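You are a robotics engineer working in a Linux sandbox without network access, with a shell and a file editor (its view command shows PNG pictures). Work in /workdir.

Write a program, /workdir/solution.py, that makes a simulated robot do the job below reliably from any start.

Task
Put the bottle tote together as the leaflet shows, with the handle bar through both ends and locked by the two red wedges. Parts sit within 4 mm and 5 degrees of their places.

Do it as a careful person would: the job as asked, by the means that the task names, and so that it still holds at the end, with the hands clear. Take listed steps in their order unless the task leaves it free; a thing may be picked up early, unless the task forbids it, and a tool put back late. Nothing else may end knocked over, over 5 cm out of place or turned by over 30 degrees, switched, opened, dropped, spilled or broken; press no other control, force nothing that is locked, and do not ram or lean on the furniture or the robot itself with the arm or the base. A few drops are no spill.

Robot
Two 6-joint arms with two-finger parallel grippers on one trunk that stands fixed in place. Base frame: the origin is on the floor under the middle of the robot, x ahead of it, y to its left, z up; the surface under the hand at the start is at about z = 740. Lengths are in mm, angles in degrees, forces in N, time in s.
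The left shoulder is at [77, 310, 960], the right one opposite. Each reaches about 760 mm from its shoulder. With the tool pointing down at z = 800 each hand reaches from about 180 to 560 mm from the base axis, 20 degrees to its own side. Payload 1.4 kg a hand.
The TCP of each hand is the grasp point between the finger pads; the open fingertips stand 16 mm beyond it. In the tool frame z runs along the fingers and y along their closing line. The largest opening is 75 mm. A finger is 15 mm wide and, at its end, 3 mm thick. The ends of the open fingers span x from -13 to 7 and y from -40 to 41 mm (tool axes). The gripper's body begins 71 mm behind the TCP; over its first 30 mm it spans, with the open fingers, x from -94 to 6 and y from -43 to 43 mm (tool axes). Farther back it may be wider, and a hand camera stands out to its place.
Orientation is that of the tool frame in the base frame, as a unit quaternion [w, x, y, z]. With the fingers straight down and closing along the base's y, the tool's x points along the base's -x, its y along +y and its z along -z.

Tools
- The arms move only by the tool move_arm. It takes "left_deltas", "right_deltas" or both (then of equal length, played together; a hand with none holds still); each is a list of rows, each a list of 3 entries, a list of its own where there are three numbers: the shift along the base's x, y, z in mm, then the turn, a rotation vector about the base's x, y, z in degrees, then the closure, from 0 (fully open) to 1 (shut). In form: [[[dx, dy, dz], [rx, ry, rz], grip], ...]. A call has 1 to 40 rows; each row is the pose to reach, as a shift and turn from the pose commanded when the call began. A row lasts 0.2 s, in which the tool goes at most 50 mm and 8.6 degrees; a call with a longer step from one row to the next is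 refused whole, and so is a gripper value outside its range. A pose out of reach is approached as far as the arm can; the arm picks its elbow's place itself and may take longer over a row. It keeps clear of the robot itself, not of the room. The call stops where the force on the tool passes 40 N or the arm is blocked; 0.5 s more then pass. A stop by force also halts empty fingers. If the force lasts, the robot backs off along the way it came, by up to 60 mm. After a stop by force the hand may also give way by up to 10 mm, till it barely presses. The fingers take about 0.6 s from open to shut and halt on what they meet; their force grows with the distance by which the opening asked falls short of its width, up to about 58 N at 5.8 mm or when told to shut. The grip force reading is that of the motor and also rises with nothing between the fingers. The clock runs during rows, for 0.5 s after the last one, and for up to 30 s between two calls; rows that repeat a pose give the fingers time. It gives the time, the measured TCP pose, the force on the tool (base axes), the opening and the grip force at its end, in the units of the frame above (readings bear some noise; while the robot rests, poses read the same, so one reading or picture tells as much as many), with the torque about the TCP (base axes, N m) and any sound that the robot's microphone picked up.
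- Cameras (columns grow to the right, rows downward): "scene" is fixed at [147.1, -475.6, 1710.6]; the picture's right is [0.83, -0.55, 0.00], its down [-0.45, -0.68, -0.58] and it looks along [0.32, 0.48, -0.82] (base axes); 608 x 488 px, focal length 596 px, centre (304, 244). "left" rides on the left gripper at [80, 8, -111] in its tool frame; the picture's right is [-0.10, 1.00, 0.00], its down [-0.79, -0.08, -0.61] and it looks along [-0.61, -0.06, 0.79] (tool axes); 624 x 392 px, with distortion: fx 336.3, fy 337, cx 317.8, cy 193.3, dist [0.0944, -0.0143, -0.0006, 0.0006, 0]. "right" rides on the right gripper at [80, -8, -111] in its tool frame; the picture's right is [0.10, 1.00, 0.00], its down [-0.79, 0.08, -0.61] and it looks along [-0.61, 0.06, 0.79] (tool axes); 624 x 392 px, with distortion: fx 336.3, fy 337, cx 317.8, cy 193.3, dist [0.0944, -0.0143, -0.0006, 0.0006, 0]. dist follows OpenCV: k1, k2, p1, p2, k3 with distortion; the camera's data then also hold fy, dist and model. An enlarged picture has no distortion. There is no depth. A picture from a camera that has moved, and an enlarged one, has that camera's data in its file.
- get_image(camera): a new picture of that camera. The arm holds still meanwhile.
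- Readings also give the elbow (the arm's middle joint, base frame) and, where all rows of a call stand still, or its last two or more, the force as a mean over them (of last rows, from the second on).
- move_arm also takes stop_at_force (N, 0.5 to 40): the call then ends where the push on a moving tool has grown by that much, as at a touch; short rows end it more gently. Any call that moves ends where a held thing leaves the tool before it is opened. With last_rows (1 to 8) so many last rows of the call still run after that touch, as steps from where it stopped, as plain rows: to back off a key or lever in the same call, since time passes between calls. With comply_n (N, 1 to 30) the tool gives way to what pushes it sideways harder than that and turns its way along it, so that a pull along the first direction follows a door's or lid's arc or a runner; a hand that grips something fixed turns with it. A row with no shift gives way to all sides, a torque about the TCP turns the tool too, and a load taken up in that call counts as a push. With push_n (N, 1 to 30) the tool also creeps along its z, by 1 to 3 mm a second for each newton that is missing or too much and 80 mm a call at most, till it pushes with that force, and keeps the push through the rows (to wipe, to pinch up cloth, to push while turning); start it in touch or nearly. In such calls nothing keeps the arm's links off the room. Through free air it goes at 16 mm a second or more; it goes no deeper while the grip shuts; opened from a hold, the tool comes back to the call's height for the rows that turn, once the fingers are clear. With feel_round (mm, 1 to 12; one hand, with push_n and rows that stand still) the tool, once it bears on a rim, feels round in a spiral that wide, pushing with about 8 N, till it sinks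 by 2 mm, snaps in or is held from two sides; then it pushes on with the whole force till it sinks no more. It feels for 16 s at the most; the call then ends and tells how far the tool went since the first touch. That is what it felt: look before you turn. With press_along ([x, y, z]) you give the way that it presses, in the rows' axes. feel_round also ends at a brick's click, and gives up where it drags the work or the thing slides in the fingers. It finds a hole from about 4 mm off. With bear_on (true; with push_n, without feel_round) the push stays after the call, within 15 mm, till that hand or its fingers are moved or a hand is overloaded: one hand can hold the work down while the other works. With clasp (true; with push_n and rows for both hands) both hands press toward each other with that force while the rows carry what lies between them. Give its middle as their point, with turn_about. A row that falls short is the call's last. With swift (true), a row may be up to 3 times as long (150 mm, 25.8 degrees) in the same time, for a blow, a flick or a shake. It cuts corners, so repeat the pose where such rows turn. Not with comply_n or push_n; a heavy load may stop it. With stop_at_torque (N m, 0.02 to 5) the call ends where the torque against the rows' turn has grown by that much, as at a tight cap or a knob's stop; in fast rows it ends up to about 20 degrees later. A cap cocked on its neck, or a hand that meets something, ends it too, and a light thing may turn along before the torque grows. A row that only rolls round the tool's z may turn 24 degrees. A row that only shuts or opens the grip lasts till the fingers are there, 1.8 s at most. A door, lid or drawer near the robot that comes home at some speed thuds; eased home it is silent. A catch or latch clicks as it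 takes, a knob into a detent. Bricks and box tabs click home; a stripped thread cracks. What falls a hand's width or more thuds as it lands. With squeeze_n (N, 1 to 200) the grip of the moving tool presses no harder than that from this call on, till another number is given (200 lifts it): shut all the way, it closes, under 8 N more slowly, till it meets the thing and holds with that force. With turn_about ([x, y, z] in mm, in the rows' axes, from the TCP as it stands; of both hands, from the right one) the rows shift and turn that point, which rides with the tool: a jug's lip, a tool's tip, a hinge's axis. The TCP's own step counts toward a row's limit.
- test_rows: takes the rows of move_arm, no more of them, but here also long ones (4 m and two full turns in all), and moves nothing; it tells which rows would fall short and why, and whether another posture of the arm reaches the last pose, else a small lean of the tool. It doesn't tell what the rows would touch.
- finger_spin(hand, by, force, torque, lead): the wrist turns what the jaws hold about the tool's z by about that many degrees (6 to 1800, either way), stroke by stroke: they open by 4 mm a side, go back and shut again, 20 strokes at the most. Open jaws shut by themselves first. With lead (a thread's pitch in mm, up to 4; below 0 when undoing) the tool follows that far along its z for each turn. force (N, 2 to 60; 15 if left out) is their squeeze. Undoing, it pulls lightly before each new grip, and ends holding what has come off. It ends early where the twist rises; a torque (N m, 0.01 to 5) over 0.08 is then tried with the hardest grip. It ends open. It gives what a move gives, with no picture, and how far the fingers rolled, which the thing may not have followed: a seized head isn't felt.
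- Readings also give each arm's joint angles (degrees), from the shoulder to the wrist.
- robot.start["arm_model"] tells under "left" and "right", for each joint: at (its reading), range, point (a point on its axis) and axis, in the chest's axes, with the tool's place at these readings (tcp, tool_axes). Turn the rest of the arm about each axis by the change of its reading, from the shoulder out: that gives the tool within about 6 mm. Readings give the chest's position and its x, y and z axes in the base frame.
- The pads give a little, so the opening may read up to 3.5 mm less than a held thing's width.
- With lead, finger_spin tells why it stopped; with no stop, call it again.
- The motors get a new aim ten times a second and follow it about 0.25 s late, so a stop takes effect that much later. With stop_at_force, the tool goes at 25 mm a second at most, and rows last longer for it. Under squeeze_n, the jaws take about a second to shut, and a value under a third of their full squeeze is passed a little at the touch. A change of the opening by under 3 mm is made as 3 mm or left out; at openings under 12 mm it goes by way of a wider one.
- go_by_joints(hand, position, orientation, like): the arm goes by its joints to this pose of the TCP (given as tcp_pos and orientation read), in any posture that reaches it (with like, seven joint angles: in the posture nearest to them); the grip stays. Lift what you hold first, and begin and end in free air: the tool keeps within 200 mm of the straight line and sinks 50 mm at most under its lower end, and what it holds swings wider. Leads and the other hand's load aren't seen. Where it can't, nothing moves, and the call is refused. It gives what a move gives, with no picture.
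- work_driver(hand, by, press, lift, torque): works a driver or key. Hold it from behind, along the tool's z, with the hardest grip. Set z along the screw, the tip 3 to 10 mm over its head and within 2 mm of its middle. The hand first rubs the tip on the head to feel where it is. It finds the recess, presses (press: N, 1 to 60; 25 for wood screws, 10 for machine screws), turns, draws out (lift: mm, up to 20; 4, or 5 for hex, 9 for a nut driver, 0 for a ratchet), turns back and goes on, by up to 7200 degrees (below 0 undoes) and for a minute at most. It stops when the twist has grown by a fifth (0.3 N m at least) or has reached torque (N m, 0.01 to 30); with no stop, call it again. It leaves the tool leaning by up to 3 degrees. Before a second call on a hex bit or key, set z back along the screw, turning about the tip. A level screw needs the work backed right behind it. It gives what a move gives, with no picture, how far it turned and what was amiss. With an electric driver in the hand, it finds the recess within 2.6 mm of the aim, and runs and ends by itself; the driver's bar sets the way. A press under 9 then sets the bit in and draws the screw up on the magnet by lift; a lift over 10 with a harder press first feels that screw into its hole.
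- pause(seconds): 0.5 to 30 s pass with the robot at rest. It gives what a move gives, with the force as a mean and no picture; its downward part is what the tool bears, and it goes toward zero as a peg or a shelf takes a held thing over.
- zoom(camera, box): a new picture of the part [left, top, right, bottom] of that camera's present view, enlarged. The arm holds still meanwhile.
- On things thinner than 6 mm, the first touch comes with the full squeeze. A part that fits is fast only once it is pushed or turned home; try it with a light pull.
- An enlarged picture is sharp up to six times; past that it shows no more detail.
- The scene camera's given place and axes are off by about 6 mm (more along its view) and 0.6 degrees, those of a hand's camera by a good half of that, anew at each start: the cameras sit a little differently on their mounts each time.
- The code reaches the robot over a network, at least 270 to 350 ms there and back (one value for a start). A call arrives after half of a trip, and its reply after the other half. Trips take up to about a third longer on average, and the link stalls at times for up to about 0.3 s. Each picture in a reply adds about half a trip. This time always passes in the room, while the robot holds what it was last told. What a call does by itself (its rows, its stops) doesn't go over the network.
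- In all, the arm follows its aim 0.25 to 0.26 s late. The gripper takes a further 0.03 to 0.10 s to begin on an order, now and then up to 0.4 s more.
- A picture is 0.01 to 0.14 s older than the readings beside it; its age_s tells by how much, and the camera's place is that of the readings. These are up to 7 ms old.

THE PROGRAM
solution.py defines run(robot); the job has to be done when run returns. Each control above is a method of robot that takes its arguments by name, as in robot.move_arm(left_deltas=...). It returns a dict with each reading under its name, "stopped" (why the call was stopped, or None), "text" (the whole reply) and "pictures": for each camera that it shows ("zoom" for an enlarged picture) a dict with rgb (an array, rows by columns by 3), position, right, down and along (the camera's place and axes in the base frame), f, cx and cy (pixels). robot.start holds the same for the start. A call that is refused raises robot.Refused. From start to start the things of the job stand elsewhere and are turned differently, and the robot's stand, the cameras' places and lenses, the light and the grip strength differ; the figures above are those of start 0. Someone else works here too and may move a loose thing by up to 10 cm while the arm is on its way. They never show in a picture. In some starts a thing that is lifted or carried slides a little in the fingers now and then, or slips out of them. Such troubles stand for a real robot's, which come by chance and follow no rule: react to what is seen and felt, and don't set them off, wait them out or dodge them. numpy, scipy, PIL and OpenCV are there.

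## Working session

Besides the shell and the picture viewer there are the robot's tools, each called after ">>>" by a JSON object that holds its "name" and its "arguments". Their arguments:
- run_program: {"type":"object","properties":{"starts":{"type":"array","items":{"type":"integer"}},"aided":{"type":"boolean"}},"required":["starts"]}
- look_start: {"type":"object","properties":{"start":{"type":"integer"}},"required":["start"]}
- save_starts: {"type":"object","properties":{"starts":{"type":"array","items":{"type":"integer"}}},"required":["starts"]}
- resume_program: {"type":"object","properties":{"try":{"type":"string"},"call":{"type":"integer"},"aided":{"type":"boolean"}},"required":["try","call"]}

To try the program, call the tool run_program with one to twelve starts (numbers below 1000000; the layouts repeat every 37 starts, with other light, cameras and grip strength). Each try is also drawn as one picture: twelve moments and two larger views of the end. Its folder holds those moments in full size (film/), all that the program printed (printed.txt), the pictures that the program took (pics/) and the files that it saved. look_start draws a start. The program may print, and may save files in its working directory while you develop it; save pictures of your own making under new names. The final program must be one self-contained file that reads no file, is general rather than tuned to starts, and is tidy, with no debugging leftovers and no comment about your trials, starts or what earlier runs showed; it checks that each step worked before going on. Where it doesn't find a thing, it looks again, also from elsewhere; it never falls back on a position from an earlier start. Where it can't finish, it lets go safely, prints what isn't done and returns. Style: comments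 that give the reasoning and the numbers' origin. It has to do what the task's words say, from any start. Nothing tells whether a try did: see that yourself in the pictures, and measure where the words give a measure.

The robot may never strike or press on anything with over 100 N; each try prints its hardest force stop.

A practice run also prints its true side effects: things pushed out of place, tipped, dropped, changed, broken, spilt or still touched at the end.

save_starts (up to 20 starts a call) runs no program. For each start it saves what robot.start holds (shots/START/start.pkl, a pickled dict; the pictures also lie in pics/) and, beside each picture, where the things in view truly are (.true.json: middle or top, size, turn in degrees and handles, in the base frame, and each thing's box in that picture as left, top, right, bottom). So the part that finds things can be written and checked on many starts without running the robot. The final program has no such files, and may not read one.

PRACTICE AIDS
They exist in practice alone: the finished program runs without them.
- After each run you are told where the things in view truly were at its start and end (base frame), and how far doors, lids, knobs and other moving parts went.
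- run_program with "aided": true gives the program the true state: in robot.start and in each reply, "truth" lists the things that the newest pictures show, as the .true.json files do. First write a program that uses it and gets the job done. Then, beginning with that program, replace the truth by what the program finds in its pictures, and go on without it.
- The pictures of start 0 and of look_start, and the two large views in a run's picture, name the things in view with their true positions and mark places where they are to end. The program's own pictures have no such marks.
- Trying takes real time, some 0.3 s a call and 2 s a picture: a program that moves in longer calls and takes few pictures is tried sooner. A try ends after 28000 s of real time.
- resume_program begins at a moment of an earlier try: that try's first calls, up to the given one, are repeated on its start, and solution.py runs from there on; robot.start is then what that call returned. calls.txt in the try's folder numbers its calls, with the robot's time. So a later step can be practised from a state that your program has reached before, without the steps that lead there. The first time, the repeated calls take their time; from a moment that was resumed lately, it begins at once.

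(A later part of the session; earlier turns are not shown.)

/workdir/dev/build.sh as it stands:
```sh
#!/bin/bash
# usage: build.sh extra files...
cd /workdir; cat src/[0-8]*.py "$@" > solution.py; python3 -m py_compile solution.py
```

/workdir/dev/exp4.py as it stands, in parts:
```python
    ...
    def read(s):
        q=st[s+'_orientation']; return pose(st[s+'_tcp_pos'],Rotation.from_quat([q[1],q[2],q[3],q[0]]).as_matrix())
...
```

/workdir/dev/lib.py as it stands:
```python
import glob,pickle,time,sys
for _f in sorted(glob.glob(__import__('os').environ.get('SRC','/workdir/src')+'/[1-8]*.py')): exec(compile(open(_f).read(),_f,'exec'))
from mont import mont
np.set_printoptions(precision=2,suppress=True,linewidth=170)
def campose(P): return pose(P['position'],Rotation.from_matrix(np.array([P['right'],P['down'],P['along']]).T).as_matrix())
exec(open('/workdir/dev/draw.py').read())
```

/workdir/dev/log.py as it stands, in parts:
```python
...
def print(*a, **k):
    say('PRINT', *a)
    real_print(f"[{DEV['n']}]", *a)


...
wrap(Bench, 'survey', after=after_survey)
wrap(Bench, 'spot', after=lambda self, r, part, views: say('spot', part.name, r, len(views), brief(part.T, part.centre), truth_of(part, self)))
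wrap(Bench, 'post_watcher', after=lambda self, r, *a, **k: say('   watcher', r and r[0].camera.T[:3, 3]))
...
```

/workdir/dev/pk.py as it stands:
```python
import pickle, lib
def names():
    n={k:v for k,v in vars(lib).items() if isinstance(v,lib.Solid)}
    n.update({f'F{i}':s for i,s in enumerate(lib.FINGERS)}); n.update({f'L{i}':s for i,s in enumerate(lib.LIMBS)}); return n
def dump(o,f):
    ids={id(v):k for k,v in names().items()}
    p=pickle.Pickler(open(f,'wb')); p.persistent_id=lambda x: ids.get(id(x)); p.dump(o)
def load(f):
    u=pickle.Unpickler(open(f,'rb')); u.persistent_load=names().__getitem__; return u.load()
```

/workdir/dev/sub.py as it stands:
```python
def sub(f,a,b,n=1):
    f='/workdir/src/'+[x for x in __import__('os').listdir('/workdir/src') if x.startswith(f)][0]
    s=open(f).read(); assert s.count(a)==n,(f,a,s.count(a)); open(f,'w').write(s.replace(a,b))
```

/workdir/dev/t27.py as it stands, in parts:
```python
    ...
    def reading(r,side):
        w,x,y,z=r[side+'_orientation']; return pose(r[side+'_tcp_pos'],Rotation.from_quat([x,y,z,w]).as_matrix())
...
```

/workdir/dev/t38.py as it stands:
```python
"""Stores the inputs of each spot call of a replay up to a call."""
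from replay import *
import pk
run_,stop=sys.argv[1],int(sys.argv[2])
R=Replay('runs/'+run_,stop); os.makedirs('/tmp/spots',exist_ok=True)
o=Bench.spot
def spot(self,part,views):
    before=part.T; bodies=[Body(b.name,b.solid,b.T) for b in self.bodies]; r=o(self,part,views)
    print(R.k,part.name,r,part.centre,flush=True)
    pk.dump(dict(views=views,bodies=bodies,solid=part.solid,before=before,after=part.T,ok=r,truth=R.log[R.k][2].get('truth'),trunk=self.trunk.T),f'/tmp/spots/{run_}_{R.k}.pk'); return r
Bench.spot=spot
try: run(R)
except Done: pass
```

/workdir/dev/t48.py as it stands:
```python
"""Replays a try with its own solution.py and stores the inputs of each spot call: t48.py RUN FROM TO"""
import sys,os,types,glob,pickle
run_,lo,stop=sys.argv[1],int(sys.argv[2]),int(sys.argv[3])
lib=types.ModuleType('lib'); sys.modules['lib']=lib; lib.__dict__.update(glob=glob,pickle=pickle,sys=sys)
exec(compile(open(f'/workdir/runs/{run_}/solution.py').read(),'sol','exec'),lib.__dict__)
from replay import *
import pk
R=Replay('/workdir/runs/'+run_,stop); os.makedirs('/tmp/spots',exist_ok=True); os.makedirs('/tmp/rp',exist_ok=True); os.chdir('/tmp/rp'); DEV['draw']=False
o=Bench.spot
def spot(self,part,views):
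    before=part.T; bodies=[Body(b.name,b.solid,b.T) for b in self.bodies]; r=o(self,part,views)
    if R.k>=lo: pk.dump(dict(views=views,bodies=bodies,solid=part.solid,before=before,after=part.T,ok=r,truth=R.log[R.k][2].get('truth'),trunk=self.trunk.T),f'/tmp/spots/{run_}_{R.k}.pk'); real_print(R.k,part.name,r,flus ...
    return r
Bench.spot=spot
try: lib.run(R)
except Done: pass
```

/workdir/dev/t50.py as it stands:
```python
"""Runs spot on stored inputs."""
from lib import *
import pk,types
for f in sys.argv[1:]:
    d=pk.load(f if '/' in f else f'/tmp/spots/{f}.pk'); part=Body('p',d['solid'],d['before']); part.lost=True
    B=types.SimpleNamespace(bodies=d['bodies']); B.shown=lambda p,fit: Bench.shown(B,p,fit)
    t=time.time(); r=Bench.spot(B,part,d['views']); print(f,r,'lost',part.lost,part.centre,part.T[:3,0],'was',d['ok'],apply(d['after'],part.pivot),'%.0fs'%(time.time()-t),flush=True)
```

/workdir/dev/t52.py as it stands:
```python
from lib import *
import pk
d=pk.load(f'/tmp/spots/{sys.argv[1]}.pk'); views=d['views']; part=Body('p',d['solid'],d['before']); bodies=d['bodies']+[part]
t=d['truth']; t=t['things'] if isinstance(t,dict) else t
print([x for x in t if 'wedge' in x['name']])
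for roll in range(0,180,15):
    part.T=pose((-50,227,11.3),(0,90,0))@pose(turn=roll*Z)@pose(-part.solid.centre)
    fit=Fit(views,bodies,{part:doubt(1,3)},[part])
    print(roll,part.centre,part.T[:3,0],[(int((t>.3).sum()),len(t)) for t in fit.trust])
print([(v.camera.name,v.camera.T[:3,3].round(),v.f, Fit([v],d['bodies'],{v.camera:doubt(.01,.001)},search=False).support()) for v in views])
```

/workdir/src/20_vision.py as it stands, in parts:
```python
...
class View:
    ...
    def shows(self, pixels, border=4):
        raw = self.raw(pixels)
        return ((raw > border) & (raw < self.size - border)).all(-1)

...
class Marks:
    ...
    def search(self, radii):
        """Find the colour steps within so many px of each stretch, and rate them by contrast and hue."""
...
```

```bash
cd /workdir && python3 - <<'E'
import sys; sys.path.insert(0,'dev')
from sub import sub
sub('20','''    """One picture of a camera.  Pixels are those of an ideal pinhole; the lens is undone on reading."""

''','''    """One picture of a camera.  Pixels are those of an ideal pinhole; the lens is undone on reading."""

    blur = 0.2  # mm by which the parts' eased corners shift their edges

''')
sub('20','''        """A copy that stays true when the robot moves on."""
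        view = copy.copy(self)
''','''        """A copy that stays true when the robot moves on, to the 0.6 mm to which its camera was placed."""
        view = copy.copy(self)
        view.blur = 0.6
''')
sub('20','''            # Edges are found to half a pixel; the parts' eased corners blur them by a fifth of a mm.
            noise.append(np.hypot(1 + np.median(radii) / 100 if coarse else 0.5, 0.2 * marks.scale))''','''            # Edges are found to half a pixel.
            noise.append(np.hypot(1 + np.median(radii) / 100 if coarse else 0.5, marks.view.blur * marks.scale))''')
E
sed -i 's/^def load(f):/def load(f):\n    d=load_(f)\n    for v in d.get("views",[]): v.blur=0.6\n    return d\ndef load_(f):/' dev/pk.py
OMP_NUM_THREADS=1 python3 dev/t52.py 019_start50_566 | sed -n 2,13p; OMP_NUM_THREADS=1 python3 dev/t50.py /tmp/spots/*.pk | cut -c12-170
```

```text
0 [-50.17 227.5   11.35] [-0.01 -0.03 -1.  ] [(9, 17), (4, 16), (5, 17), (7, 11), (2, 10), (5, 17)]
15 [-49.88 227.01  11.54] [-0.03  0.25 -0.97] [(6, 12), (4, 15), (7, 18), (7, 13), (2, 9), (7, 18)]
30 [-50.04 228.35  11.41] [-0.04  0.46 -0.89] [(8, 13), (2, 9), (4, 16), (6, 13), (3, 5), (5, 16)]
45 [-50.44 228.15  10.54] [-0.01  0.7  -0.71] [(7, 13), (0, 7), (2, 10), (5, 12), (1, 5), (1, 10)]
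60 [-50.3  227.16  11.2 ] [ 0.01  0.88 -0.48] [(9, 15), (3, 14), (3, 14), (4, 10), (5, 10), (3, 14)]
75 [-50.27 226.53  11.59] [-0.02  0.97 -0.24] [(13, 17), (3, 16), (4, 15), (1, 9), (4, 11), (5, 15)]
90 [-50.11 226.74  12.14] [-0.01  1.   -0.02] [(15, 20), (5, 17), (7, 16), (7, 13), (6, 12), (8, 16)]
105 [-50.66 226.98  11.73] [0.02 0.96 0.28] [(8, 15), (5, 13), (5, 15), (7, 13), (4, 10), (5, 15)]
120 [-50.1  226.4   11.43] [0.01 0.84 0.54] [(13, 17), (6, 13), (4, 10), (8, 12), (6, 8), (4, 10)]
135 [-50.14 226.59  11.65] [-0.    0.7   0.71] [(15, 17), (6, 13), (10, 14), (10, 13), (6, 9), (9, 14)]
150 [-50.35 227.31  11.88] [-0.    0.53  0.85] [(12, 17), (6, 14), (8, 14), (6, 9), (6, 9), (9, 14)]
165 [-50.35 227.17  11.75] [0.01 0.27 0.96] [(11, 19), (7, 15), (6, 16), (5, 9), (10, 14), (6, 16)]
018_start11_109.pk True lost False [-114.9  -183.42   18.74] [-0.94  0.33 -0.12] was True [-115.13 -183.39   19.03] 5s
018_start11_110.pk False lost True [ -25. -280.   20.] [ 0. -1. -0.] was False [ -25. -280.   20.] 2s
018_start11_111.pk False lost True [ -25. -280.   20.] [ 0. -1. -0.] was False [ -25. -280.   20.] 3s
018_start11_114.pk False lost True [ -25. -280.   20.] [ 0. -1. -0.] was False [ -25. -280.   20.] 5s
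018_start11_115.pk True lost True [ 117.86 -361.56   16.09] [ 0.18  0.98 -0.13] was True [ 108.45 -366.63   42.37] 8s
018_start19_117.pk False lost True [ -25. -280.   20.] [ 0. -1. -0.] was False [ -25. -280.   20.] 3s
018_start19_118.pk True lost True [  69.73 -292.56   45.51] [-0.19  0.94  0.29] was True [  69.29 -290.47   44.58] 4s
018_start4_112.pk False lost True [ -25. -280.   20.] [ 0. -1. -0.] was False [ -25. -280.   20.] 3s
018_start4_113.pk False lost True [ -25. -280.   20.] [ 0. -1. -0.] was False [ -25. -280.   20.] 4s
018_start4_117.pk False lost True [ -25. -280.   20.] [ 0. -1. -0.] was False [ -25. -280.   20.] 7s
018_start4_118.pk False lost True [ -25. -280.   20.] [ 0. -1. -0.] was True [ 100.17 -321.28   26.98] 9s
019_start50_559.pk False lost True [-48.98 219.9   11.01] [ 0.01  0.01 -1.  ] was False [-48.98 219.9   11.01] 5s
019_start50_566.pk True lost False [-50.11 226.11  11.38] [-0.   -0.72 -0.7 ] was False [-48.98 219.9   11.01] 9s
019_start50_574.pk True lost False [-50.18 226.54  11.66] [-0.01 -0.7  -0.71] was False [-48.98 219.9   11.01] 12s
019_start50_580.pk True lost False [-50.05 226.16  11.31] [0.01 0.7  0.71] was False [-48.98 219.9   11.01] 14s
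019_start50_588.pk True lost False [-50.1  226.53  11.75] [0.01 0.7  0.71] was False [-48.98 219.9   11.01] 16s
```

```bash
cd /workdir && python3 - <<'E'
import sys; sys.path.insert(0,'dev')
from sub import sub
sub('60','''    def spot(self, part, views):
        """Whether the views show a lost part, where it last was or else where its colour shows.
''','''    def spot(self, part, views, least):
        """Whether the views show the least share of a lost part's edges, where it last was or where its colour is.
''')
sub('60','''                # At a part's true pose some 90 % of its edges are found.
                if share > 0.72 and''','''                if share > least and''')
sub('60','''        for _ in range(len(places) + 3):
            if views and self.spot(part, views[-14:]):''','''        for attempt in range(len(places) + 3):
            # At a part's true pose some 90 % of its edges are found, in deep shadow 70 %.
            if views and self.spot(part, views[-14:], 0.72 if attempt < 3 else 0.6):''')
E
sed -i 's/lambda self, r, part, views: say/lambda self, r, part, views, *a: say/' dev/log.py; sed -i "s/Bench.spot(B,part,d\['views'\])/Bench.spot(B,part,d['views'],0.72)/" dev/t50.py; sed -i 's/def spot(self,part,views):/def spot(self,part,views,*a):/; s/r=o(self,part,views)/r=o(self,part,views,*a)/' dev/t48.py dev/t38.py; cat dev/t39.py; dev/lg.sh 019_start43 297 400 120 | grep "left\|advance" | tail -12
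```

```text
import re,glob,sys
for f in sorted(glob.glob(sys.argv[1]+'/log.txt')):
    on=False; out=[]; 
    for l in open(f):
        if re.search(r' (TAKE|PUT|PASS) ',l):
            if out: print(f[5:-8],hand,' '.join(out)[:330])
            on='handle bar PUT' in l; out=[]; hand=l.split('PUT ')[-1][:1]; started=False
        if not on: continue
        m=re.search(r'advance \[ *(-?[\d.]+) *\] -> left (\S+)',l)
        if m and abs(float(m[1]))<10: started=True; out.append(f'>{m[1]}')
        m=re.search(r'\]  +left (\S+) astray \S+ mates \[(.*?)\] \[.*?\] \[(.*?)\]',l)
        if m and started: out.append(f'{m[1]}({(float(m[2].split()[1])+float(m[3].split()[1]))/2:.0f})')
383 advance [35] -> left 32.7 astray 0.7
386 left 31.6 astray 1.2 mates [ 0.3 1. 171. ] [-0.1 0.1]
387 advance [32 24] -> left 28.2 astray 1.7
388 advance [33] -> left 35.2 astray 0.3
389 advance [32 24] -> left 28.5 astray 1.8
390 advance [33] -> left 32.9 astray 0.5
391 advance [32 24] -> left 28.4 astray 2.1
392 advance [33] -> left 36.0 astray 1.0
395 left 38.0 astray 3.2 mates [ 0.4 0.9 171. ] [-0.1 0.1]
396 advance [33] -> left 31.2 astray 0.3
397 advance [32 24] -> left 25.6 astray 0.9
400 left 25.2 astray 0.1 mates [ 0.4 0.7 170.9] [0.2 0. ]
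```

```bash
cd /workdir && python3 - <<'E'
s=open('dev/t39.py').read()
s=s.replace(r"""m=re.search(r'advance \[ *(-?[\d.]+) *\] -> left (\S+)',l)""",r"""m=re.search(r'advance \[ *(-?[\d.]+)( +-?0\.?)? *\] -> left (\S+)',l)""").replace("out.append(f'>{m[1]}')","out.append(('n' if m[2] else '>')+m[1])")
open('dev/t39.py','w').write(s)
E
python3 dev/t39.py 'runs/019_*' | cut -c1-250; python3 dev/summ.py runs/019_start4[3-6] | cut -c1-220
```

```text
019_start37 r n0 -1.2(-0) n0 -1.6(-0) n1.3 0.5(-0)
019_start38 l n0 -1.1(-0) n0 -1.0(-0)
019_start40 r n0 -1.6(0) n0 -1.8(-0) n1.4 0.3(-0)
019_start41 r n0 -0.3(0)
019_start43 r n0 2.0(2) n0 -0.3(2) >4. -1.2(1) n0 -1.4(1) n1.1 -1.5(1) n2.3 -0.4(0)
019_start44 r n0 0.4(-0)
019_start45 r n0 -1.8(-0) n0 -1.5(-0) n1.2 -1.0(-0)
019_start46 l n0 1.0(-0)
019_start50 r n0 0.4(-0)
019_start55 l n0 -0.6(0)
== runs/019_start43
   28 spot rail 2 True 13 [ 98.1 -263.2 20. ] yaw -75.9 up [ 0.1 -0.1] ERR [ 0.1 -0.2 0. ] yaw 0.1 truetilt 0
   28 end TAKE l c2.1 | 37 end PUT l c2.1 adv5 | 
   68 end TAKE l c2.0 | 78 end PUT l c1.9 adv4 | 
   98 long divider TAKE r c3.0 | 109 long divider PUT r c5.8 adv5 | 
   136 short divider TAKE l c1.9 | 145 short divider PUT l c2.0 adv8 | 
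   180 rail TAKE r c5.3 | 190 rail PUT r c6.3 adv6 | 
   224 rail TAKE r c3.0 | 236 rail PUT r c2.7 {237:DROP rail 2 at [ 92 -258 87 ]; 243:spot rail 2 True 2 [ 93 -261 20 ] yaw } | 
   243 rail TAKE r c3.0 | 253 rail PUT r c2.7 adv5 | 
   287 handle bar TAKE r c9.9 | 297 handle bar PUT r c8.8 adv14 | 
   364 wedge TAKE l c2.1 | 375 wedge PUT l c1.4 adv10 | 
   411 wedge TAKE l c1.7 | 421 wedge PUT l c1.8 {422:DROP wedge 1 at [ 3 125 242]; 430:spot wedge 1 False 3 [ 3 125 242] yaw ; 437:spot wedge 1 True 6 [ 74 248 5] yaw -8} | 
   437 wedge TAKE l c5.2 | 447 wedge PUT l c3.1 adv3 | 483 END 1257s real 2363 | 
== runs/019_start44
   26 end TAKE l c2.1 | 35 end PUT l c2.1 {36:DROP far end at [ 37 69 154 ]; 38:still held} | 38 end PUT l c5.4 {45:the far end has slid in the fingers} | 45 end PUT l c2.3 adv7 | 
   69 end TAKE l c2.0 | 79 end PUT l c1.9 adv3 | 
   98 long divider TAKE r c2.8 | 109 long divider PUT r c3.3 adv5 | 
   139 short divider TAKE l c1.9 | 148 short divider PUT l c2.0 adv5 | 
   180 rail TAKE r c2.6 | 189 rail PUT r c4.4 {190:DROP rail 2 at [ 82 -38 148]; 196:spot rail 2 True 2 [131 -52 5 ] yaw 90} | 
   196 rail TAKE r c2.6 | 204 rail PUT r c5.0 {205:DROP rail 1 at [ 66 -234 135]; 211:spot rail 1 True 2 [ 94 -235 10] yaw 8} | 
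   211 rail TAKE r c2.8 | 221 rail PASS l c5.7 | 242 rail PUT l c5.3 adv7 | 
   284 rail TAKE r c7.8 | 293 rail PASS l c2.2 | 312 rail PUT l c2.1 adv5 | 
   339 handle bar TAKE r c8.0 | 349 handle bar PUT r c5.7 adv9 | 
   397 wedge TAKE l c2.2 | 408 wedge PUT l c1.4 adv4 | 
   435 wedge TAKE l c1.7 | 444 wedge PUT l c1.8 adv3 | 475 END 1247s real 2220 | 
== runs/019_start45
   29 spot rail 1 True 13 [ 97.2 -340.2 19.8] yaw -105.3 up [-0.4 0. ] ERR [ 0.2 -0.2 -0.2] yaw -0.3 truetilt 0
   29 end TAKE l c2.1 | 39 end PUT l c2.1 {40:DROP far end at [ 39 168 196]; 49:spot far end True 3 [ 68 168 93] yaw 3} | 
   49 end TAKE l c1.9 | 60 end PUT l c2.1 adv4 | 
   85 end TAKE l c2.0 | 95 end PUT l c1.9 adv4 | 
   120 long divider TAKE r c2.8 | 130 long divider PUT r c3.4 {131:DROP long divider at [-116 -189 101]; 140:spot long divider True 3 [-120 -203 7]} | 
   140 long divider TAKE l c9.1 | 149 long divider PASS r c3.8 | 168 long divider PUT r c3.5 adv4 | 
   199 short divider TAKE l c1.9 | 210 short divider PUT l c1.9 {211:DROP short divider at [-16 52 248]; 219:spot short divider False 3 [-16 52 248; 226:spot short divider False 6 [-16 52 248; 232:spot short divider Fals
   240 short divider TAKE r c3.7 | 252 short divider PASS l c2.3 | 272 short divider PUT l c2.3 adv6 | 
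   312 rail TAKE r c1.6 | 321 rail PUT r c6.0 adv6 | 
   349 rail TAKE r c2.3 | 359 rail PUT r c1.7 adv5 | 
   391 handle bar TAKE r c7.9 | 401 handle bar PUT r c5.3 adv11 | 
   457 wedge TAKE l c2.0 | 467 wedge PUT l c1.7 {468:DROP wedge 2 at [-24 278 89]; 474:spot wedge 2 False 2 [-24 278 89] yaw ; 478:spot wedge 2 False 4 [-24 278 89] yaw ; 484:spot wedge 2 True 7 [ 25 287 5] yaw -1} | 
   484 wedge TAKE l c3.0 | 492 wedge PUT l c1.7 adv11 | 
   534 wedge TAKE l c6.5 | 545 wedge PASS r c1.0 | 565 wedge PASS l c2.0 | 587 wedge PUT l c1.4 adv3 | 623 END 1742s real 2805 | 
== runs/019_start46
   28 spot rail 2 True 13 [ 108.1 -317.2 19.9] yaw -76.1 up [ 0.1 -0. ] ERR [ 0.1 -0.2 -0.1] yaw -0.1 truetilt 0
   28 end TAKE l c1.8 | 38 end PUT l c1.9 adv3 | 
   66 end TAKE l c1.8 | 76 end PUT l c1.8 adv3 | 
   104 long divider TAKE r c4.1 | 114 long divider PUT r c8.3 {115:DROP long divider at [-101 -224 138]; 124:spot long divider True 3 [-102 -223 17} | 
   124 long divider TAKE l c10.6 | 134 long divider PASS r c9.9 | 151 long divider PUT r c9.5 adv5 | 
   184 short divider TAKE l c1.8 | 195 short divider PUT l c2.0 {196:DROP short divider at [ 33 164 191]; 205:spot short divider True 3 [ 36 136 14]; 205:there is no grasp that gets the short divide; 205:DRAG left short 
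   227 short divider TAKE l c4.4 | 240 short divider PUT l c2.6 adv5 | 
   279 rail TAKE r c4.3 | 290 rail PUT r c12.6 adv7 | 
   326 rail TAKE r c4.4 | 336 rail PUT r c1.8 adv6 | 
   370 handle bar TAKE r c6.2 | 381 handle bar PASS l c6.0 | 401 handle bar PUT l c5.3 adv9 | 
   449 wedge TAKE l c2.0 | 460 wedge PUT l c1.6 adv3 | 
   490 wedge TAKE l c1.6 | 501 wedge PUT l c1.9 adv7 | 542 END 1406s real 2456 | 
```

```bash
cd /workdir && cat dev/fake.py | head -70; OMP_NUM_THREADS=1 timeout 550 python3 dev/fake.py 475 0 2>&1 | tail -12 | cut -c1-160
```

```text
from lib import *
class Fake:
    class Refused(Exception): pass
    def __init__(self,s=0):
        self.start=pickle.load(open(f'/workdir/shots/{s}/start.pkl','rb')); self.st=dict(self.start); self.n=0; self.rows=0
        self.T={}
        for side in SHOULDERS:
            w,x,y,z=self.st[side+'_orientation']; self.T[side]=pose(self.st[side+'_tcp_pos'],Rotation.from_quat([x,y,z,w]).as_matrix())
        self.width={}; self.inside={}
    def move_arm(self,**kw):
        self.n+=1
        for side in SHOULDERS:
            rows=kw.get(side+'_deltas')
            if rows:
                assert len(rows)<=40; self.rows+=len(rows)
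                T=self.T[side]=moved(self.T[side],np.r_[rows[-1][0],rows[-1][1]]); x,y,z,w=Rotation.from_matrix(T[:3,:3]).as_quat()
                self.st.update({side+'_tcp_pos':T[:3,3],side+'_orientation':[w,x,y,z],side+'_opening':(min if self.inside.get(side) else max)(75*(1-rows[-1][2]),self.width.get(side,0))})
        return dict(self.st,stopped=None,text='')
Arm.GIVE=Arm.FRICTION=np.zeros(6)
class Blind(Assembly):
    def survey(self): pass
    def inspect(self): pass
    def find(self,part,views=()): part.lost=False; return True
    def look(self,arms,around=None,part=None,spread=None,thorough=False):
        if part:
            for job in self.jobs:
                if job.solid is part.solid and part.parent is None and np.linalg.norm(self.to_seat(part,job))<25:
                    part.T=moved(part.T,self.to_seat(part,job),part.centre)
    def shown(self,*a): return True
    def go_to(self,g):
        super().go_to(g)
        if not g.width:
            p=g.action.part; d=g.action.path[-1][:3,3]-g.action.path[0][:3,3]; print('drag',d.round(),'cost %.1f'%g.cost); T=shifted(p.T,d); o=self.obstacles(p)
            while o.gap([(p.solid,shifted(T,-Z))],1)>-.3: T=shifted(T,-Z)
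            p.T=T
    def shut(self,grip,*a):
        self.robot.width[grip.arm.side]=grip.width; self.robot.inside[grip.arm.side]=grip.inside; super().shut(grip,*a)
    def withdraw(self,grip,*a):
        super().withdraw(grip,*a); self.robot.width[grip.arm.side]=0; self.robot.inside[grip.arm.side]=False
    def post_watcher(self,*a):
        if not self.watch: return []
        t=time.time(); r=super().post_watcher(*a); print('     watcher',r and r[0].camera.T[:3,3].round(),round(time.time()-t,1)); return r
    def plan(self,job,parts,holder=None):
        t=time.time(); p=super().plan(job,parts,holder)
        if not p: return p
        g=p[0] if len(p)==1 else p[1]; a=g.action
        print('  ',job.name,('notc' if g.inside else 'take') if not holder else 'put ' if len(p)==1 else 'pass',g.arm.side,a and a.part.name,'cost %.1f act %.1f'%(g.cost,a.cost if a else 0),'at',g.grasp[:3,3].round(),'z',g.grasp[:3,2].round(2),'x',g.grasp[:3,0].round(1),'open',round(g.opening),'t %.1f'%(time.time()-t),flush=True)
        return p
def sim(x0,y0,rails={},err=0,watch=False):
    r=Fake(); a=Blind(r); a.watch=watch; a.stand_at(pose((-x0,-y0,-755)))
    for arm in a.arms:
        arm.errors[:9]=err*RANDOM.normal(size=9)*Arm.SPREAD[:9]*[.5,.5,.5,1,1,1,.6,.2,.5]; arm.refresh()
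    for p in a.parts:
        if p.name in rails: p.T=rails[p.name]@pose(-RAIL.centre)
    t=time.time(); print(x0,y0)
    try: a.assemble()
    except DeadEnd as e: print('TROUBLE',e)
    print('calls',r.n,'rows',r.rows,'time',round(time.time()-t))
if __name__=='__main__':
    sim(int(sys.argv[1]),int(sys.argv[2]),watch=len(sys.argv)>3)
   short divider put  left short divider cost 1.9 act 0.0 at [-28.   0.  58.] z [ 0.64 -0.   -0.77] x [-0.8 -0.  -0.6] open 25 t 0.4
   rail take right rail 2 cost 2.7 act 0.0 at [-15.   0.  42.] z [-0.64 -0.   -0.77] x [ 0.8  0.  -0.6] open 32 t 4.1
   rail put  right rail 2 cost 6.3 act 3.0 at [-15.   0.  42.] z [-0.64 -0.   -0.77] x [ 0.8  0.  -0.6] open 27 t 1.5
   rail take right rail 1 cost 2.3 act 0.0 at [-16.   0.  45.] z [-0.5  -0.   -0.87] x [ 0.9  0.  -0.5] open 32 t 4.0
   rail put  right rail 1 cost 1.7 act 0.0 at [-16.  -0.  45.] z [-0.5  -0.   -0.87] x [ 0.9  0.  -0.5] open 27 t 3.0
   handle bar take right bar cost 9.2 act 4.0 at [115.   0.  20.] z [-0.17 -0.   -0.98] x [-1.   0.   0.2] open 42 t 11.8
   handle bar put  right bar cost 5.5 act 0.0 at [115.   0.  20.] z [-0.17  0.   -0.98] x [-1.   0.   0.2] open 37 t 2.0
   wedge take left wedge 2 cost 2.1 act 0.0 at [-2.  0. 66.] z [ 0.94  0.   -0.34] x [-0.3  0.  -0.9] open 34 t 1.4
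   wedge put  left wedge 2 cost 1.4 act 0.0 at [-2.  0. 66.] z [ 0.94 -0.   -0.34] x [-0.3  0.  -0.9] open 29 t 0.4
   wedge take left wedge 1 cost 1.7 act 0.0 at [-3.  0. 67.] z [ 0.64  0.   -0.77] x [-0.8  0.  -0.6] open 34 t 0.6
   wedge put  left wedge 1 cost 1.8 act 0.0 at [-3. -0. 67.] z [ 0.64  0.   -0.77] x [-0.8  0.  -0.6] open 29 t 0.4
calls 137 rows 1363 time 58
```

```bash
cd /workdir && python3 - <<'E'
import pickle,glob,numpy as np
for d in ['019_start43','019_start45','019_start39','019_start44','019_start37']:
    R=pickle.load(open(f'runs/{d}/log.pkl','rb')); out=[]; last=None
    for k,(n,kw,r) in enumerate(R[:60]):
        t=r.get('truth') or []; t=t['things'] if isinstance(t,dict) else t
        v=sorted((tuple(int(c) for c in x['centre']),x['yaw']) for x in t if 'rail' in x['name'])
        if len(v)==2 and v!=last: out.append((k,v)); last=v
    print(d,out[:4])
E
```

```text
019_start43 [(0, [((395, -280, 775), -90.0), ((573, -263, 775), 104.0)])]
019_start45 [(0, [((450, -280, 775), -90.0), ((572, -340, 775), -105.0)])]
019_start39 [(0, [((339, -296, 755), 115.0), ((450, -230, 775), -90.0)])]
019_start44 [(0, [((395, -280, 775), -90.0), ((450, -280, 775), -90.0)])]
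019_start37 [(0, [((395, -280, 775), -90.0), ((450, -280, 775), -90.0)])]
```

```bash
cd /workdir && dev/build.sh dev/log.py && rm -rf dev/src_020 && cp -r src dev/src_020
```

```text
(no output)
```

>>> {"name": "run_program", "arguments": {"starts": [42,41,50,55,39,47,48,49,51,52,53,54], "aided": true}}

```text
start 42: the program ran to its end; ended at 1357 s after 583 calls; force stops 0; side effects: none; picture: runs/020_start42/film.png
truly, at the start (base frame, mm): tote end middle [510.0, 320.0, 849.0], turned 0.0 degrees; tote end middle [510.0, 255.0, 849.0], turned 0.0 degrees; long divider middle [555.0, -280.0, 793.0], turned -90.0 degrees; short divider middle [500.0, 190.0, 789.0], turned 0.0 degrees; side rail middle [445.0, -280.0, 775.0], turned -90.0 degrees; side rail middle [500.0, -280.0, 775.0], turned -90.0 degrees; handle bar middle [690.0, -280.0, 778.0], turned -90.0 degrees; tusk wedge middle [455.0, 385.0, 790.0], turned 0.0 degrees; tusk wedge middle [525.0, 385.0, 790.0], turned 0.0 degrees
truly, at the end (base frame, mm): tote end middle [525.0, 93.0, 859.0], turned 0.0 degrees; tote end middle [526.0, -95.0, 859.0], turned 0.0 degrees; long divider middle [526.0, -1.0, 803.0], turned -90.0 degrees; short divider middle [525.0, -1.0, 807.0], turned 0.0 degrees; side rail middle [594.0, 0.0, 833.0], turned 90.0 degrees; side rail middle [458.0, -1.0, 833.0], turned -90.0 degrees; handle bar middle [526.0, 0.0, 926.0], turned 90.0 degrees; tusk wedge middle [526.0, 107.0, 939.0], turned 0.0 degrees; tusk wedge middle [526.0, -107.0, 939.0], turned -2.0 degrees
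[89] the near end has slid in the fingers

start 41: the program ran to its end; ended at 1252 s after 495 calls; force stops 0; side effects: none; picture: runs/020_start41/film.png
truly, at the start (base frame, mm): tote end middle [460.0, 320.0, 849.0], turned 0.0 degrees; tote end middle [460.0, 255.0, 849.0], turned 0.0 degrees; long divider middle [505.0, -280.0, 793.0], turned -90.0 degrees; short divider middle [450.0, 190.0, 789.0], turned 0.0 degrees; side rail middle [395.0, -280.0, 775.0], turned -90.0 degrees; side rail middle [566.0, -301.0, 775.0], turned 110.0 degrees; handle bar middle [640.0, -280.0, 778.0], turned -90.0 degrees; tusk wedge middle [405.0, 385.0, 790.0], turned 0.0 degrees; tusk wedge middle [475.0, 385.0, 790.0], turned 0.0 degrees
truly, at the end (base frame, mm): tote end middle [476.0, 94.0, 859.0], turned 0.0 degrees; tote end middle [475.0, -95.0, 859.0], turned 0.0 degrees; long divider middle [475.0, -1.0, 803.0], turned -90.0 degrees; short divider middle [475.0, -1.0, 807.0], turned 0.0 degrees; side rail middle [543.0, 0.0, 833.0], turned -90.0 degrees; side rail middle [408.0, 0.0, 833.0], turned -90.0 degrees; handle bar middle [475.0, -1.0, 926.0], turned -90.0 degrees; tusk wedge middle [476.0, 106.0, 939.0], turned 0.0 degrees; tusk wedge middle [475.0, -108.0, 939.0], turned 0.0 degrees
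[311] the bar has slid in the fingers

start 50: the program ran to its end; ended at 1360 s after 549 calls; force stops 0; side effects: none; picture: runs/020_start50/film.png
truly, at the start (base frame, mm): tote end middle [460.0, 420.0, 849.0], turned 0.0 degrees; tote end middle [460.0, 355.0, 849.0], turned 0.0 degrees; long divider middle [505.0, -180.0, 793.0], turned -90.0 degrees; short divider middle [450.0, 290.0, 789.0], turned 0.0 degrees; side rail middle [395.0, -215.0, 775.0], turned 90.0 degrees; side rail middle [450.0, -180.0, 775.0], turned -90.0 degrees; handle bar middle [640.0, -180.0, 778.0], turned -90.0 degrees; tusk wedge middle [405.0, 485.0, 790.0], turned 0.0 degrees; tusk wedge middle [475.0, 485.0, 790.0], turned 0.0 degrees
truly, at the end (base frame, mm): tote end middle [476.0, 6.0, 859.0], turned 0.0 degrees; tote end middle [476.0, 194.0, 859.0], turned 0.0 degrees; long divider middle [476.0, 101.0, 803.0], turned -90.0 degrees; short divider middle [476.0, 100.0, 807.0], turned 0.0 degrees; side rail middle [408.0, 100.0, 833.0], turned 90.0 degrees; side rail middle [544.0, 100.0, 833.0], turned -90.0 degrees; handle bar middle [477.0, 100.0, 926.0], turned -90.0 degrees; tusk wedge middle [477.0, -7.0, 939.0], turned -1.0 degrees; tusk wedge middle [477.0, 207.0, 939.0], turned -1.0 degrees
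[85] the far end has slid in the fingers
[199] the short divider has slid in the fingers
[262] the part slipped out of the fingers
[346] the rail 1 has slid in the fingers

start 55: the program ran to its end; ended at 1343 s after 518 calls; force stops 0; side effects: none; picture: runs/020_start55/film.png
truly, at the start (base frame, mm): tote end middle [510.0, 420.0, 849.0], turned 0.0 degrees; tote end middle [510.0, 355.0, 849.0], turned 0.0 degrees; long divider middle [555.0, -180.0, 793.0], turned -90.0 degrees; short divider middle [500.0, 290.0, 789.0], turned 0.0 degrees; side rail middle [421.0, -216.0, 775.0], turned 105.0 degrees; side rail middle [500.0, -180.0, 775.0], turned -90.0 degrees; handle bar middle [690.0, -180.0, 778.0], turned -90.0 degrees; tusk wedge middle [455.0, 485.0, 790.0], turned 0.0 degrees; tusk wedge middle [525.0, 485.0, 790.0], turned 0.0 degrees
truly, at the end (base frame, mm): tote end middle [526.0, 6.0, 859.0], turned 0.0 degrees; tote end middle [526.0, 194.0, 859.0], turned 0.0 degrees; long divider middle [526.0, 101.0, 803.0], turned -90.0 degrees; short divider middle [527.0, 100.0, 807.0], turned 0.0 degrees; side rail middle [458.0, 100.0, 833.0], turned -90.0 degrees; side rail middle [594.0, 100.0, 833.0], turned -90.0 degrees; handle bar middle [527.0, 101.0, 926.0], turned -90.0 degrees; tusk wedge middle [527.0, -6.0, 939.0], turned 0.0 degrees; tusk wedge middle [527.0, 207.0, 939.0], turned 0.0 degrees

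start 39: the program ran to its end; ended at 1272 s after 465 calls; force stops 0; side effects: none; picture: runs/020_start39/film.png
truly, at the start (base frame, mm): tote end middle [460.0, 370.0, 849.0], turned 0.0 degrees; tote end middle [460.0, 305.0, 849.0], turned 0.0 degrees; long divider middle [505.0, -230.0, 793.0], turned -90.0 degrees; short divider middle [450.0, 240.0, 789.0], turned 0.0 degrees; side rail middle [339.0, -296.0, 755.0], turned 115.0 degrees; side rail middle [450.0, -230.0, 775.0], turned -90.0 degrees; handle bar middle [640.0, -230.0, 778.0], turned -90.0 degrees; tusk wedge middle [405.0, 435.0, 790.0], turned 0.0 degrees; tusk wedge middle [475.0, 435.0, 790.0], turned 0.0 degrees
truly, at the end (base frame, mm): tote end middle [476.0, -44.0, 859.0], turned 0.0 degrees; tote end middle [476.0, 144.0, 859.0], turned 0.0 degrees; long divider middle [476.0, 50.0, 803.0], turned -90.0 degrees; short divider middle [476.0, 50.0, 807.0], turned 0.0 degrees; side rail middle [408.0, 50.0, 833.0], turned -90.0 degrees; side rail middle [544.0, 50.0, 833.0], turned -90.0 degrees; handle bar middle [476.0, 49.0, 926.0], turned -90.0 degrees; tusk wedge middle [477.0, 156.0, 939.0], turned 0.0 degrees; tusk wedge middle [476.0, -58.0, 939.0], turned -1.0 degrees
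[156] the short divider has slid in the fingers
[249] the fingers shut to 0 mm on a width of 40 mm
[252] the rail 1 isn't where it was

start 47: the program ran to its end; ended at 375 s after 94 calls; force stops 0; side effects: wj end is still touched; picture: runs/020_start47/film.png
truly, at the start (base frame, mm): tote end middle [460.0, 370.0, 849.0], turned 0.0 degrees; tote end middle [460.0, 305.0, 849.0], turned 0.0 degrees; long divider middle [505.0, -230.0, 793.0], turned -90.0 degrees; short divider middle [450.0, 240.0, 789.0], turned 0.0 degrees; side rail middle [395.0, -230.0, 775.0], turned -90.0 degrees; side rail middle [569.0, -223.0, 775.0], turned 100.0 degrees; handle bar middle [640.0, -230.0, 778.0], turned -90.0 degrees; tusk wedge middle [405.0, 435.0, 790.0], turned 0.0 degrees; tusk wedge middle [475.0, 435.0, 790.0], turned 0.0 degrees; tote floor middle [475.0, 50.0, 764.0], turned -90.0 degrees; tote board middle [520.0, 50.0, 764.0], turned -90.0 degrees
truly, at the end (base frame, mm): tote end middle [307.0, 204.0, 873.0], turned 25.0 degrees; tote end middle [460.0, 305.0, 849.0], turned 0.0 degrees; long divider middle [506.0, -230.0, 793.0], turned -90.0 degrees; side rail middle [396.0, -230.0, 775.0], turned -90.0 degrees; side rail middle [570.0, -223.0, 775.0], turned 100.0 degrees; handle bar middle [641.0, -230.0, 778.0], turned -90.0 degrees; tusk wedge middle [405.0, 435.0, 790.0], turned 0.0 degrees; tusk wedge middle [475.0, 435.0, 790.0], turned 0.0 degrees; tote floor middle [475.0, 50.0, 764.0], turned -90.0 degrees; tote board middle [520.0, 50.0, 764.0], turned -90.0 degrees
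[43] the left arm didn't get where it was sent
[45] the left arm didn't get where it was sent
[47] the left arm didn't get where it was sent
[53] the near end can't be made out in the hand
[60] the near end can't be made out in the hand
[67] the near end can't be made out in the hand
[70] the left arm didn't get where it was sent
[72] the left arm didn't get where it was sent
[74] the left arm didn't get where it was sent
[76] the left arm didn't get where it was sent
[78] the left arm didn't get where it was sent
[80] the left arm didn't get where it was sent
[86] the near end can't be made out in the hand
[89] the left arm didn't get where it was sent
[91] the left arm didn't get where it was sent
[91] Not finished: the end couldn't be put in.  Still to go in: end, end, long divider, short divider, rail, rail, handle bar, wedge, wedge
[94] the left arm didn't get where it was sent

start 48: the program ran to its end; ended at 1133 s after 443 calls; force stops 0; side effects: none; picture: runs/020_start48/film.png
truly, at the start (base frame, mm): tote end middle [460.0, 320.0, 849.0], turned 0.0 degrees; tote end middle [460.0, 255.0, 849.0], turned 0.0 degrees; long divider middle [505.0, -280.0, 793.0], turned -90.0 degrees; short divider middle [450.0, 190.0, 789.0], turned 0.0 degrees; side rail middle [360.0, -183.0, 774.0], turned 160.0 degrees; side rail middle [594.0, -339.0, 775.0], turned 82.0 degrees; handle bar middle [640.0, -280.0, 778.0], turned -90.0 degrees; tusk wedge middle [405.0, 385.0, 790.0], turned 0.0 degrees; tusk wedge middle [475.0, 385.0, 790.0], turned 0.0 degrees; tote floor middle [475.0, 0.0, 764.0], turned -90.0 degrees; tote board middle [520.0, 0.0, 764.0], turned -90.0 degrees
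truly, at the end (base frame, mm): tote end middle [475.0, 94.0, 859.0], turned 0.0 degrees; tote end middle [476.0, -94.0, 859.0], turned 0.0 degrees; long divider middle [475.0, 1.0, 803.0], turned -90.0 degrees; short divider middle [475.0, 0.0, 807.0], turned 0.0 degrees; side rail middle [544.0, 0.0, 833.0], turned -90.0 degrees; side rail middle [408.0, 0.0, 833.0], turned 90.0 degrees; handle bar middle [476.0, 0.0, 926.0], turned -90.0 degrees; tusk wedge middle [476.0, 106.0, 939.0], turned 0.0 degrees; tusk wedge middle [476.0, -108.0, 939.0], turned 0.0 degrees

start 49: the program ran to its end; ended at 1509 s after 584 calls; force stops 0; side effects: none; picture: runs/020_start49/film.png
truly, at the start (base frame, mm): tote end middle [460.0, 320.0, 849.0], turned 0.0 degrees; tote end middle [460.0, 255.0, 849.0], turned 0.0 degrees; long divider middle [505.0, -280.0, 793.0], turned -90.0 degrees; short divider middle [450.0, 190.0, 789.0], turned 0.0 degrees; side rail middle [395.0, -280.0, 775.0], turned -90.0 degrees; side rail middle [567.0, -344.0, 775.0], turned 89.0 degrees; handle bar middle [640.0, -280.0, 778.0], turned -90.0 degrees; tusk wedge middle [405.0, 385.0, 790.0], turned 0.0 degrees; tusk wedge middle [475.0, 385.0, 790.0], turned 0.0 degrees
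truly, at the end (base frame, mm): tote end middle [474.0, -93.0, 859.0], turned 0.0 degrees; tote end middle [475.0, 95.0, 859.0], turned 0.0 degrees; long divider middle [474.0, 1.0, 803.0], turned -90.0 degrees; short divider middle [475.0, 1.0, 807.0], turned 0.0 degrees; side rail middle [406.0, 1.0, 833.0], turned -90.0 degrees; side rail middle [542.0, 0.0, 833.0], turned -90.0 degrees; handle bar middle [475.0, 1.0, 926.0], turned -90.0 degrees; tusk wedge middle [476.0, 108.0, 939.0], turned 0.0 degrees; tusk wedge middle [475.0, -106.0, 939.0], turned -1.0 degrees
[408] the bar has slid in the fingers

start 51: the program ran to its end; ended at 1144 s after 457 calls; force stops 0; side effects: none; picture: runs/020_start51/film.png
truly, at the start (base frame, mm): tote end middle [460.0, 370.0, 849.0], turned 0.0 degrees; tote end middle [460.0, 305.0, 849.0], turned 0.0 degrees; long divider middle [505.0, -230.0, 793.0], turned -90.0 degrees; short divider middle [450.0, 240.0, 789.0], turned 0.0 degrees; side rail middle [585.0, -271.0, 775.0], turned 78.0 degrees; side rail middle [450.0, -230.0, 775.0], turned -90.0 degrees; handle bar middle [640.0, -230.0, 778.0], turned -90.0 degrees; tusk wedge middle [405.0, 435.0, 790.0], turned 0.0 degrees; tusk wedge middle [475.0, 435.0, 790.0], turned 0.0 degrees
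truly, at the end (base frame, mm): tote end middle [475.0, -44.0, 859.0], turned 0.0 degrees; tote end middle [476.0, 144.0, 859.0], turned 0.0 degrees; long divider middle [475.0, 50.0, 803.0], turned -90.0 degrees; short divider middle [475.0, 50.0, 807.0], turned 0.0 degrees; side rail middle [408.0, 50.0, 833.0], turned 90.0 degrees; side rail middle [544.0, 50.0, 833.0], turned -90.0 degrees; handle bar middle [476.0, 49.0, 926.0], turned -90.0 degrees; tusk wedge middle [477.0, 155.0, 939.0], turned 0.0 degrees; tusk wedge middle [476.0, -58.0, 939.0], turned -1.0 degrees
[207] the rail 2 has slid in the fingers
[209] the right arm didn't get where it was sent

start 52: the program ran to its end; ended at 1474 s after 550 calls; force stops 0; side effects: none; picture: runs/020_start52/film.png
truly, at the start (base frame, mm): tote end middle [460.0, 320.0, 849.0], turned 0.0 degrees; tote end middle [460.0, 255.0, 849.0], turned 0.0 degrees; long divider middle [505.0, -280.0, 793.0], turned -90.0 degrees; short divider middle [450.0, 190.0, 789.0], turned 0.0 degrees; side rail middle [485.0, -148.0, 775.0], turned -7.0 degrees; side rail middle [566.0, -305.0, 775.0], turned 84.0 degrees; handle bar middle [640.0, -280.0, 778.0], turned -90.0 degrees; tusk wedge middle [405.0, 385.0, 790.0], turned 0.0 degrees; tusk wedge middle [475.0, 385.0, 790.0], turned 0.0 degrees
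truly, at the end (base frame, mm): tote end middle [476.0, 94.0, 859.0], turned 0.0 degrees; tote end middle [475.0, -94.0, 859.0], turned 0.0 degrees; long divider middle [476.0, -1.0, 803.0], turned -90.0 degrees; short divider middle [476.0, -1.0, 807.0], turned 0.0 degrees; side rail middle [543.0, 0.0, 833.0], turned -90.0 degrees; side rail middle [407.0, 0.0, 833.0], turned 90.0 degrees; handle bar middle [476.0, -1.0, 926.0], turned -90.0 degrees; tusk wedge middle [477.0, 106.0, 939.0], turned 0.0 degrees; tusk wedge middle [476.0, -108.0, 939.0], turned -1.0 degrees
[316] the bar has slid in the fingers
[320] the bar has moved
[324] the bar isn't where it was
[332] the bar isn't where it was
[340] the bar isn't where it was
[348] the bar isn't where it was

start 53: the program ran to its end; ended at 1070 s after 434 calls; force stops 0; side effects: none; picture: runs/020_start53/film.png
truly, at the start (base frame, mm): tote end middle [460.0, 320.0, 849.0], turned 0.0 degrees; tote end middle [460.0, 255.0, 849.0], turned 0.0 degrees; long divider middle [505.0, -280.0, 793.0], turned -90.0 degrees; short divider middle [450.0, 190.0, 789.0], turned 0.0 degrees; side rail middle [395.0, -280.0, 775.0], turned -90.0 degrees; side rail middle [450.0, -280.0, 775.0], turned -90.0 degrees; handle bar middle [640.0, -280.0, 778.0], turned -90.0 degrees; tusk wedge middle [405.0, 385.0, 790.0], turned 0.0 degrees; tusk wedge middle [475.0, 385.0, 790.0], turned 0.0 degrees
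truly, at the end (base frame, mm): tote end middle [476.0, 94.0, 859.0], turned 0.0 degrees; tote end middle [475.0, -95.0, 859.0], turned 0.0 degrees; long divider middle [475.0, 0.0, 803.0], turned -90.0 degrees; short divider middle [476.0, 0.0, 807.0], turned 0.0 degrees; side rail middle [407.0, -1.0, 833.0], turned -90.0 degrees; side rail middle [544.0, -1.0, 833.0], turned -90.0 degrees; handle bar middle [475.0, -1.0, 926.0], turned -90.0 degrees; tusk wedge middle [477.0, 106.0, 939.0], turned 0.0 degrees; tusk wedge middle [475.0, -108.0, 939.0], turned -2.0 degrees

start 54: the program ran to its end; ended at 1491 s after 596 calls; force stops 0; side effects: none; picture: runs/020_start54/film.png
truly, at the start (base frame, mm): tote end middle [460.0, 320.0, 849.0], turned 0.0 degrees; tote end middle [460.0, 255.0, 849.0], turned 0.0 degrees; long divider middle [505.0, -280.0, 793.0], turned -90.0 degrees; short divider middle [450.0, 190.0, 789.0], turned 0.0 degrees; side rail middle [425.0, -345.0, 775.0], turned -90.0 degrees; side rail middle [450.0, -280.0, 775.0], turned -90.0 degrees; handle bar middle [640.0, -280.0, 778.0], turned -90.0 degrees; tusk wedge middle [405.0, 385.0, 790.0], turned 0.0 degrees; tusk wedge middle [475.0, 385.0, 790.0], turned 0.0 degrees
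truly, at the end (base frame, mm): tote end middle [475.0, 93.0, 859.0], turned 0.0 degrees; tote end middle [474.0, -94.0, 859.0], turned 0.0 degrees; long divider middle [475.0, 0.0, 803.0], turned -90.0 degrees; short divider middle [474.0, 0.0, 807.0], turned 0.0 degrees; side rail middle [407.0, 0.0, 833.0], turned 90.0 degrees; side rail middle [543.0, -1.0, 833.0], turned -91.0 degrees; handle bar middle [475.0, 0.0, 926.0], turned -90.0 degrees; tusk wedge middle [476.0, 107.0, 939.0], turned -1.0 degrees; tusk wedge middle [475.0, -106.0, 939.0], turned -1.0 degrees
[145] the right arm didn't get where it was sent
[147] the right arm didn't get where it was sent
[218] the right arm can't reach there
[300] the rail doesn't go in
```

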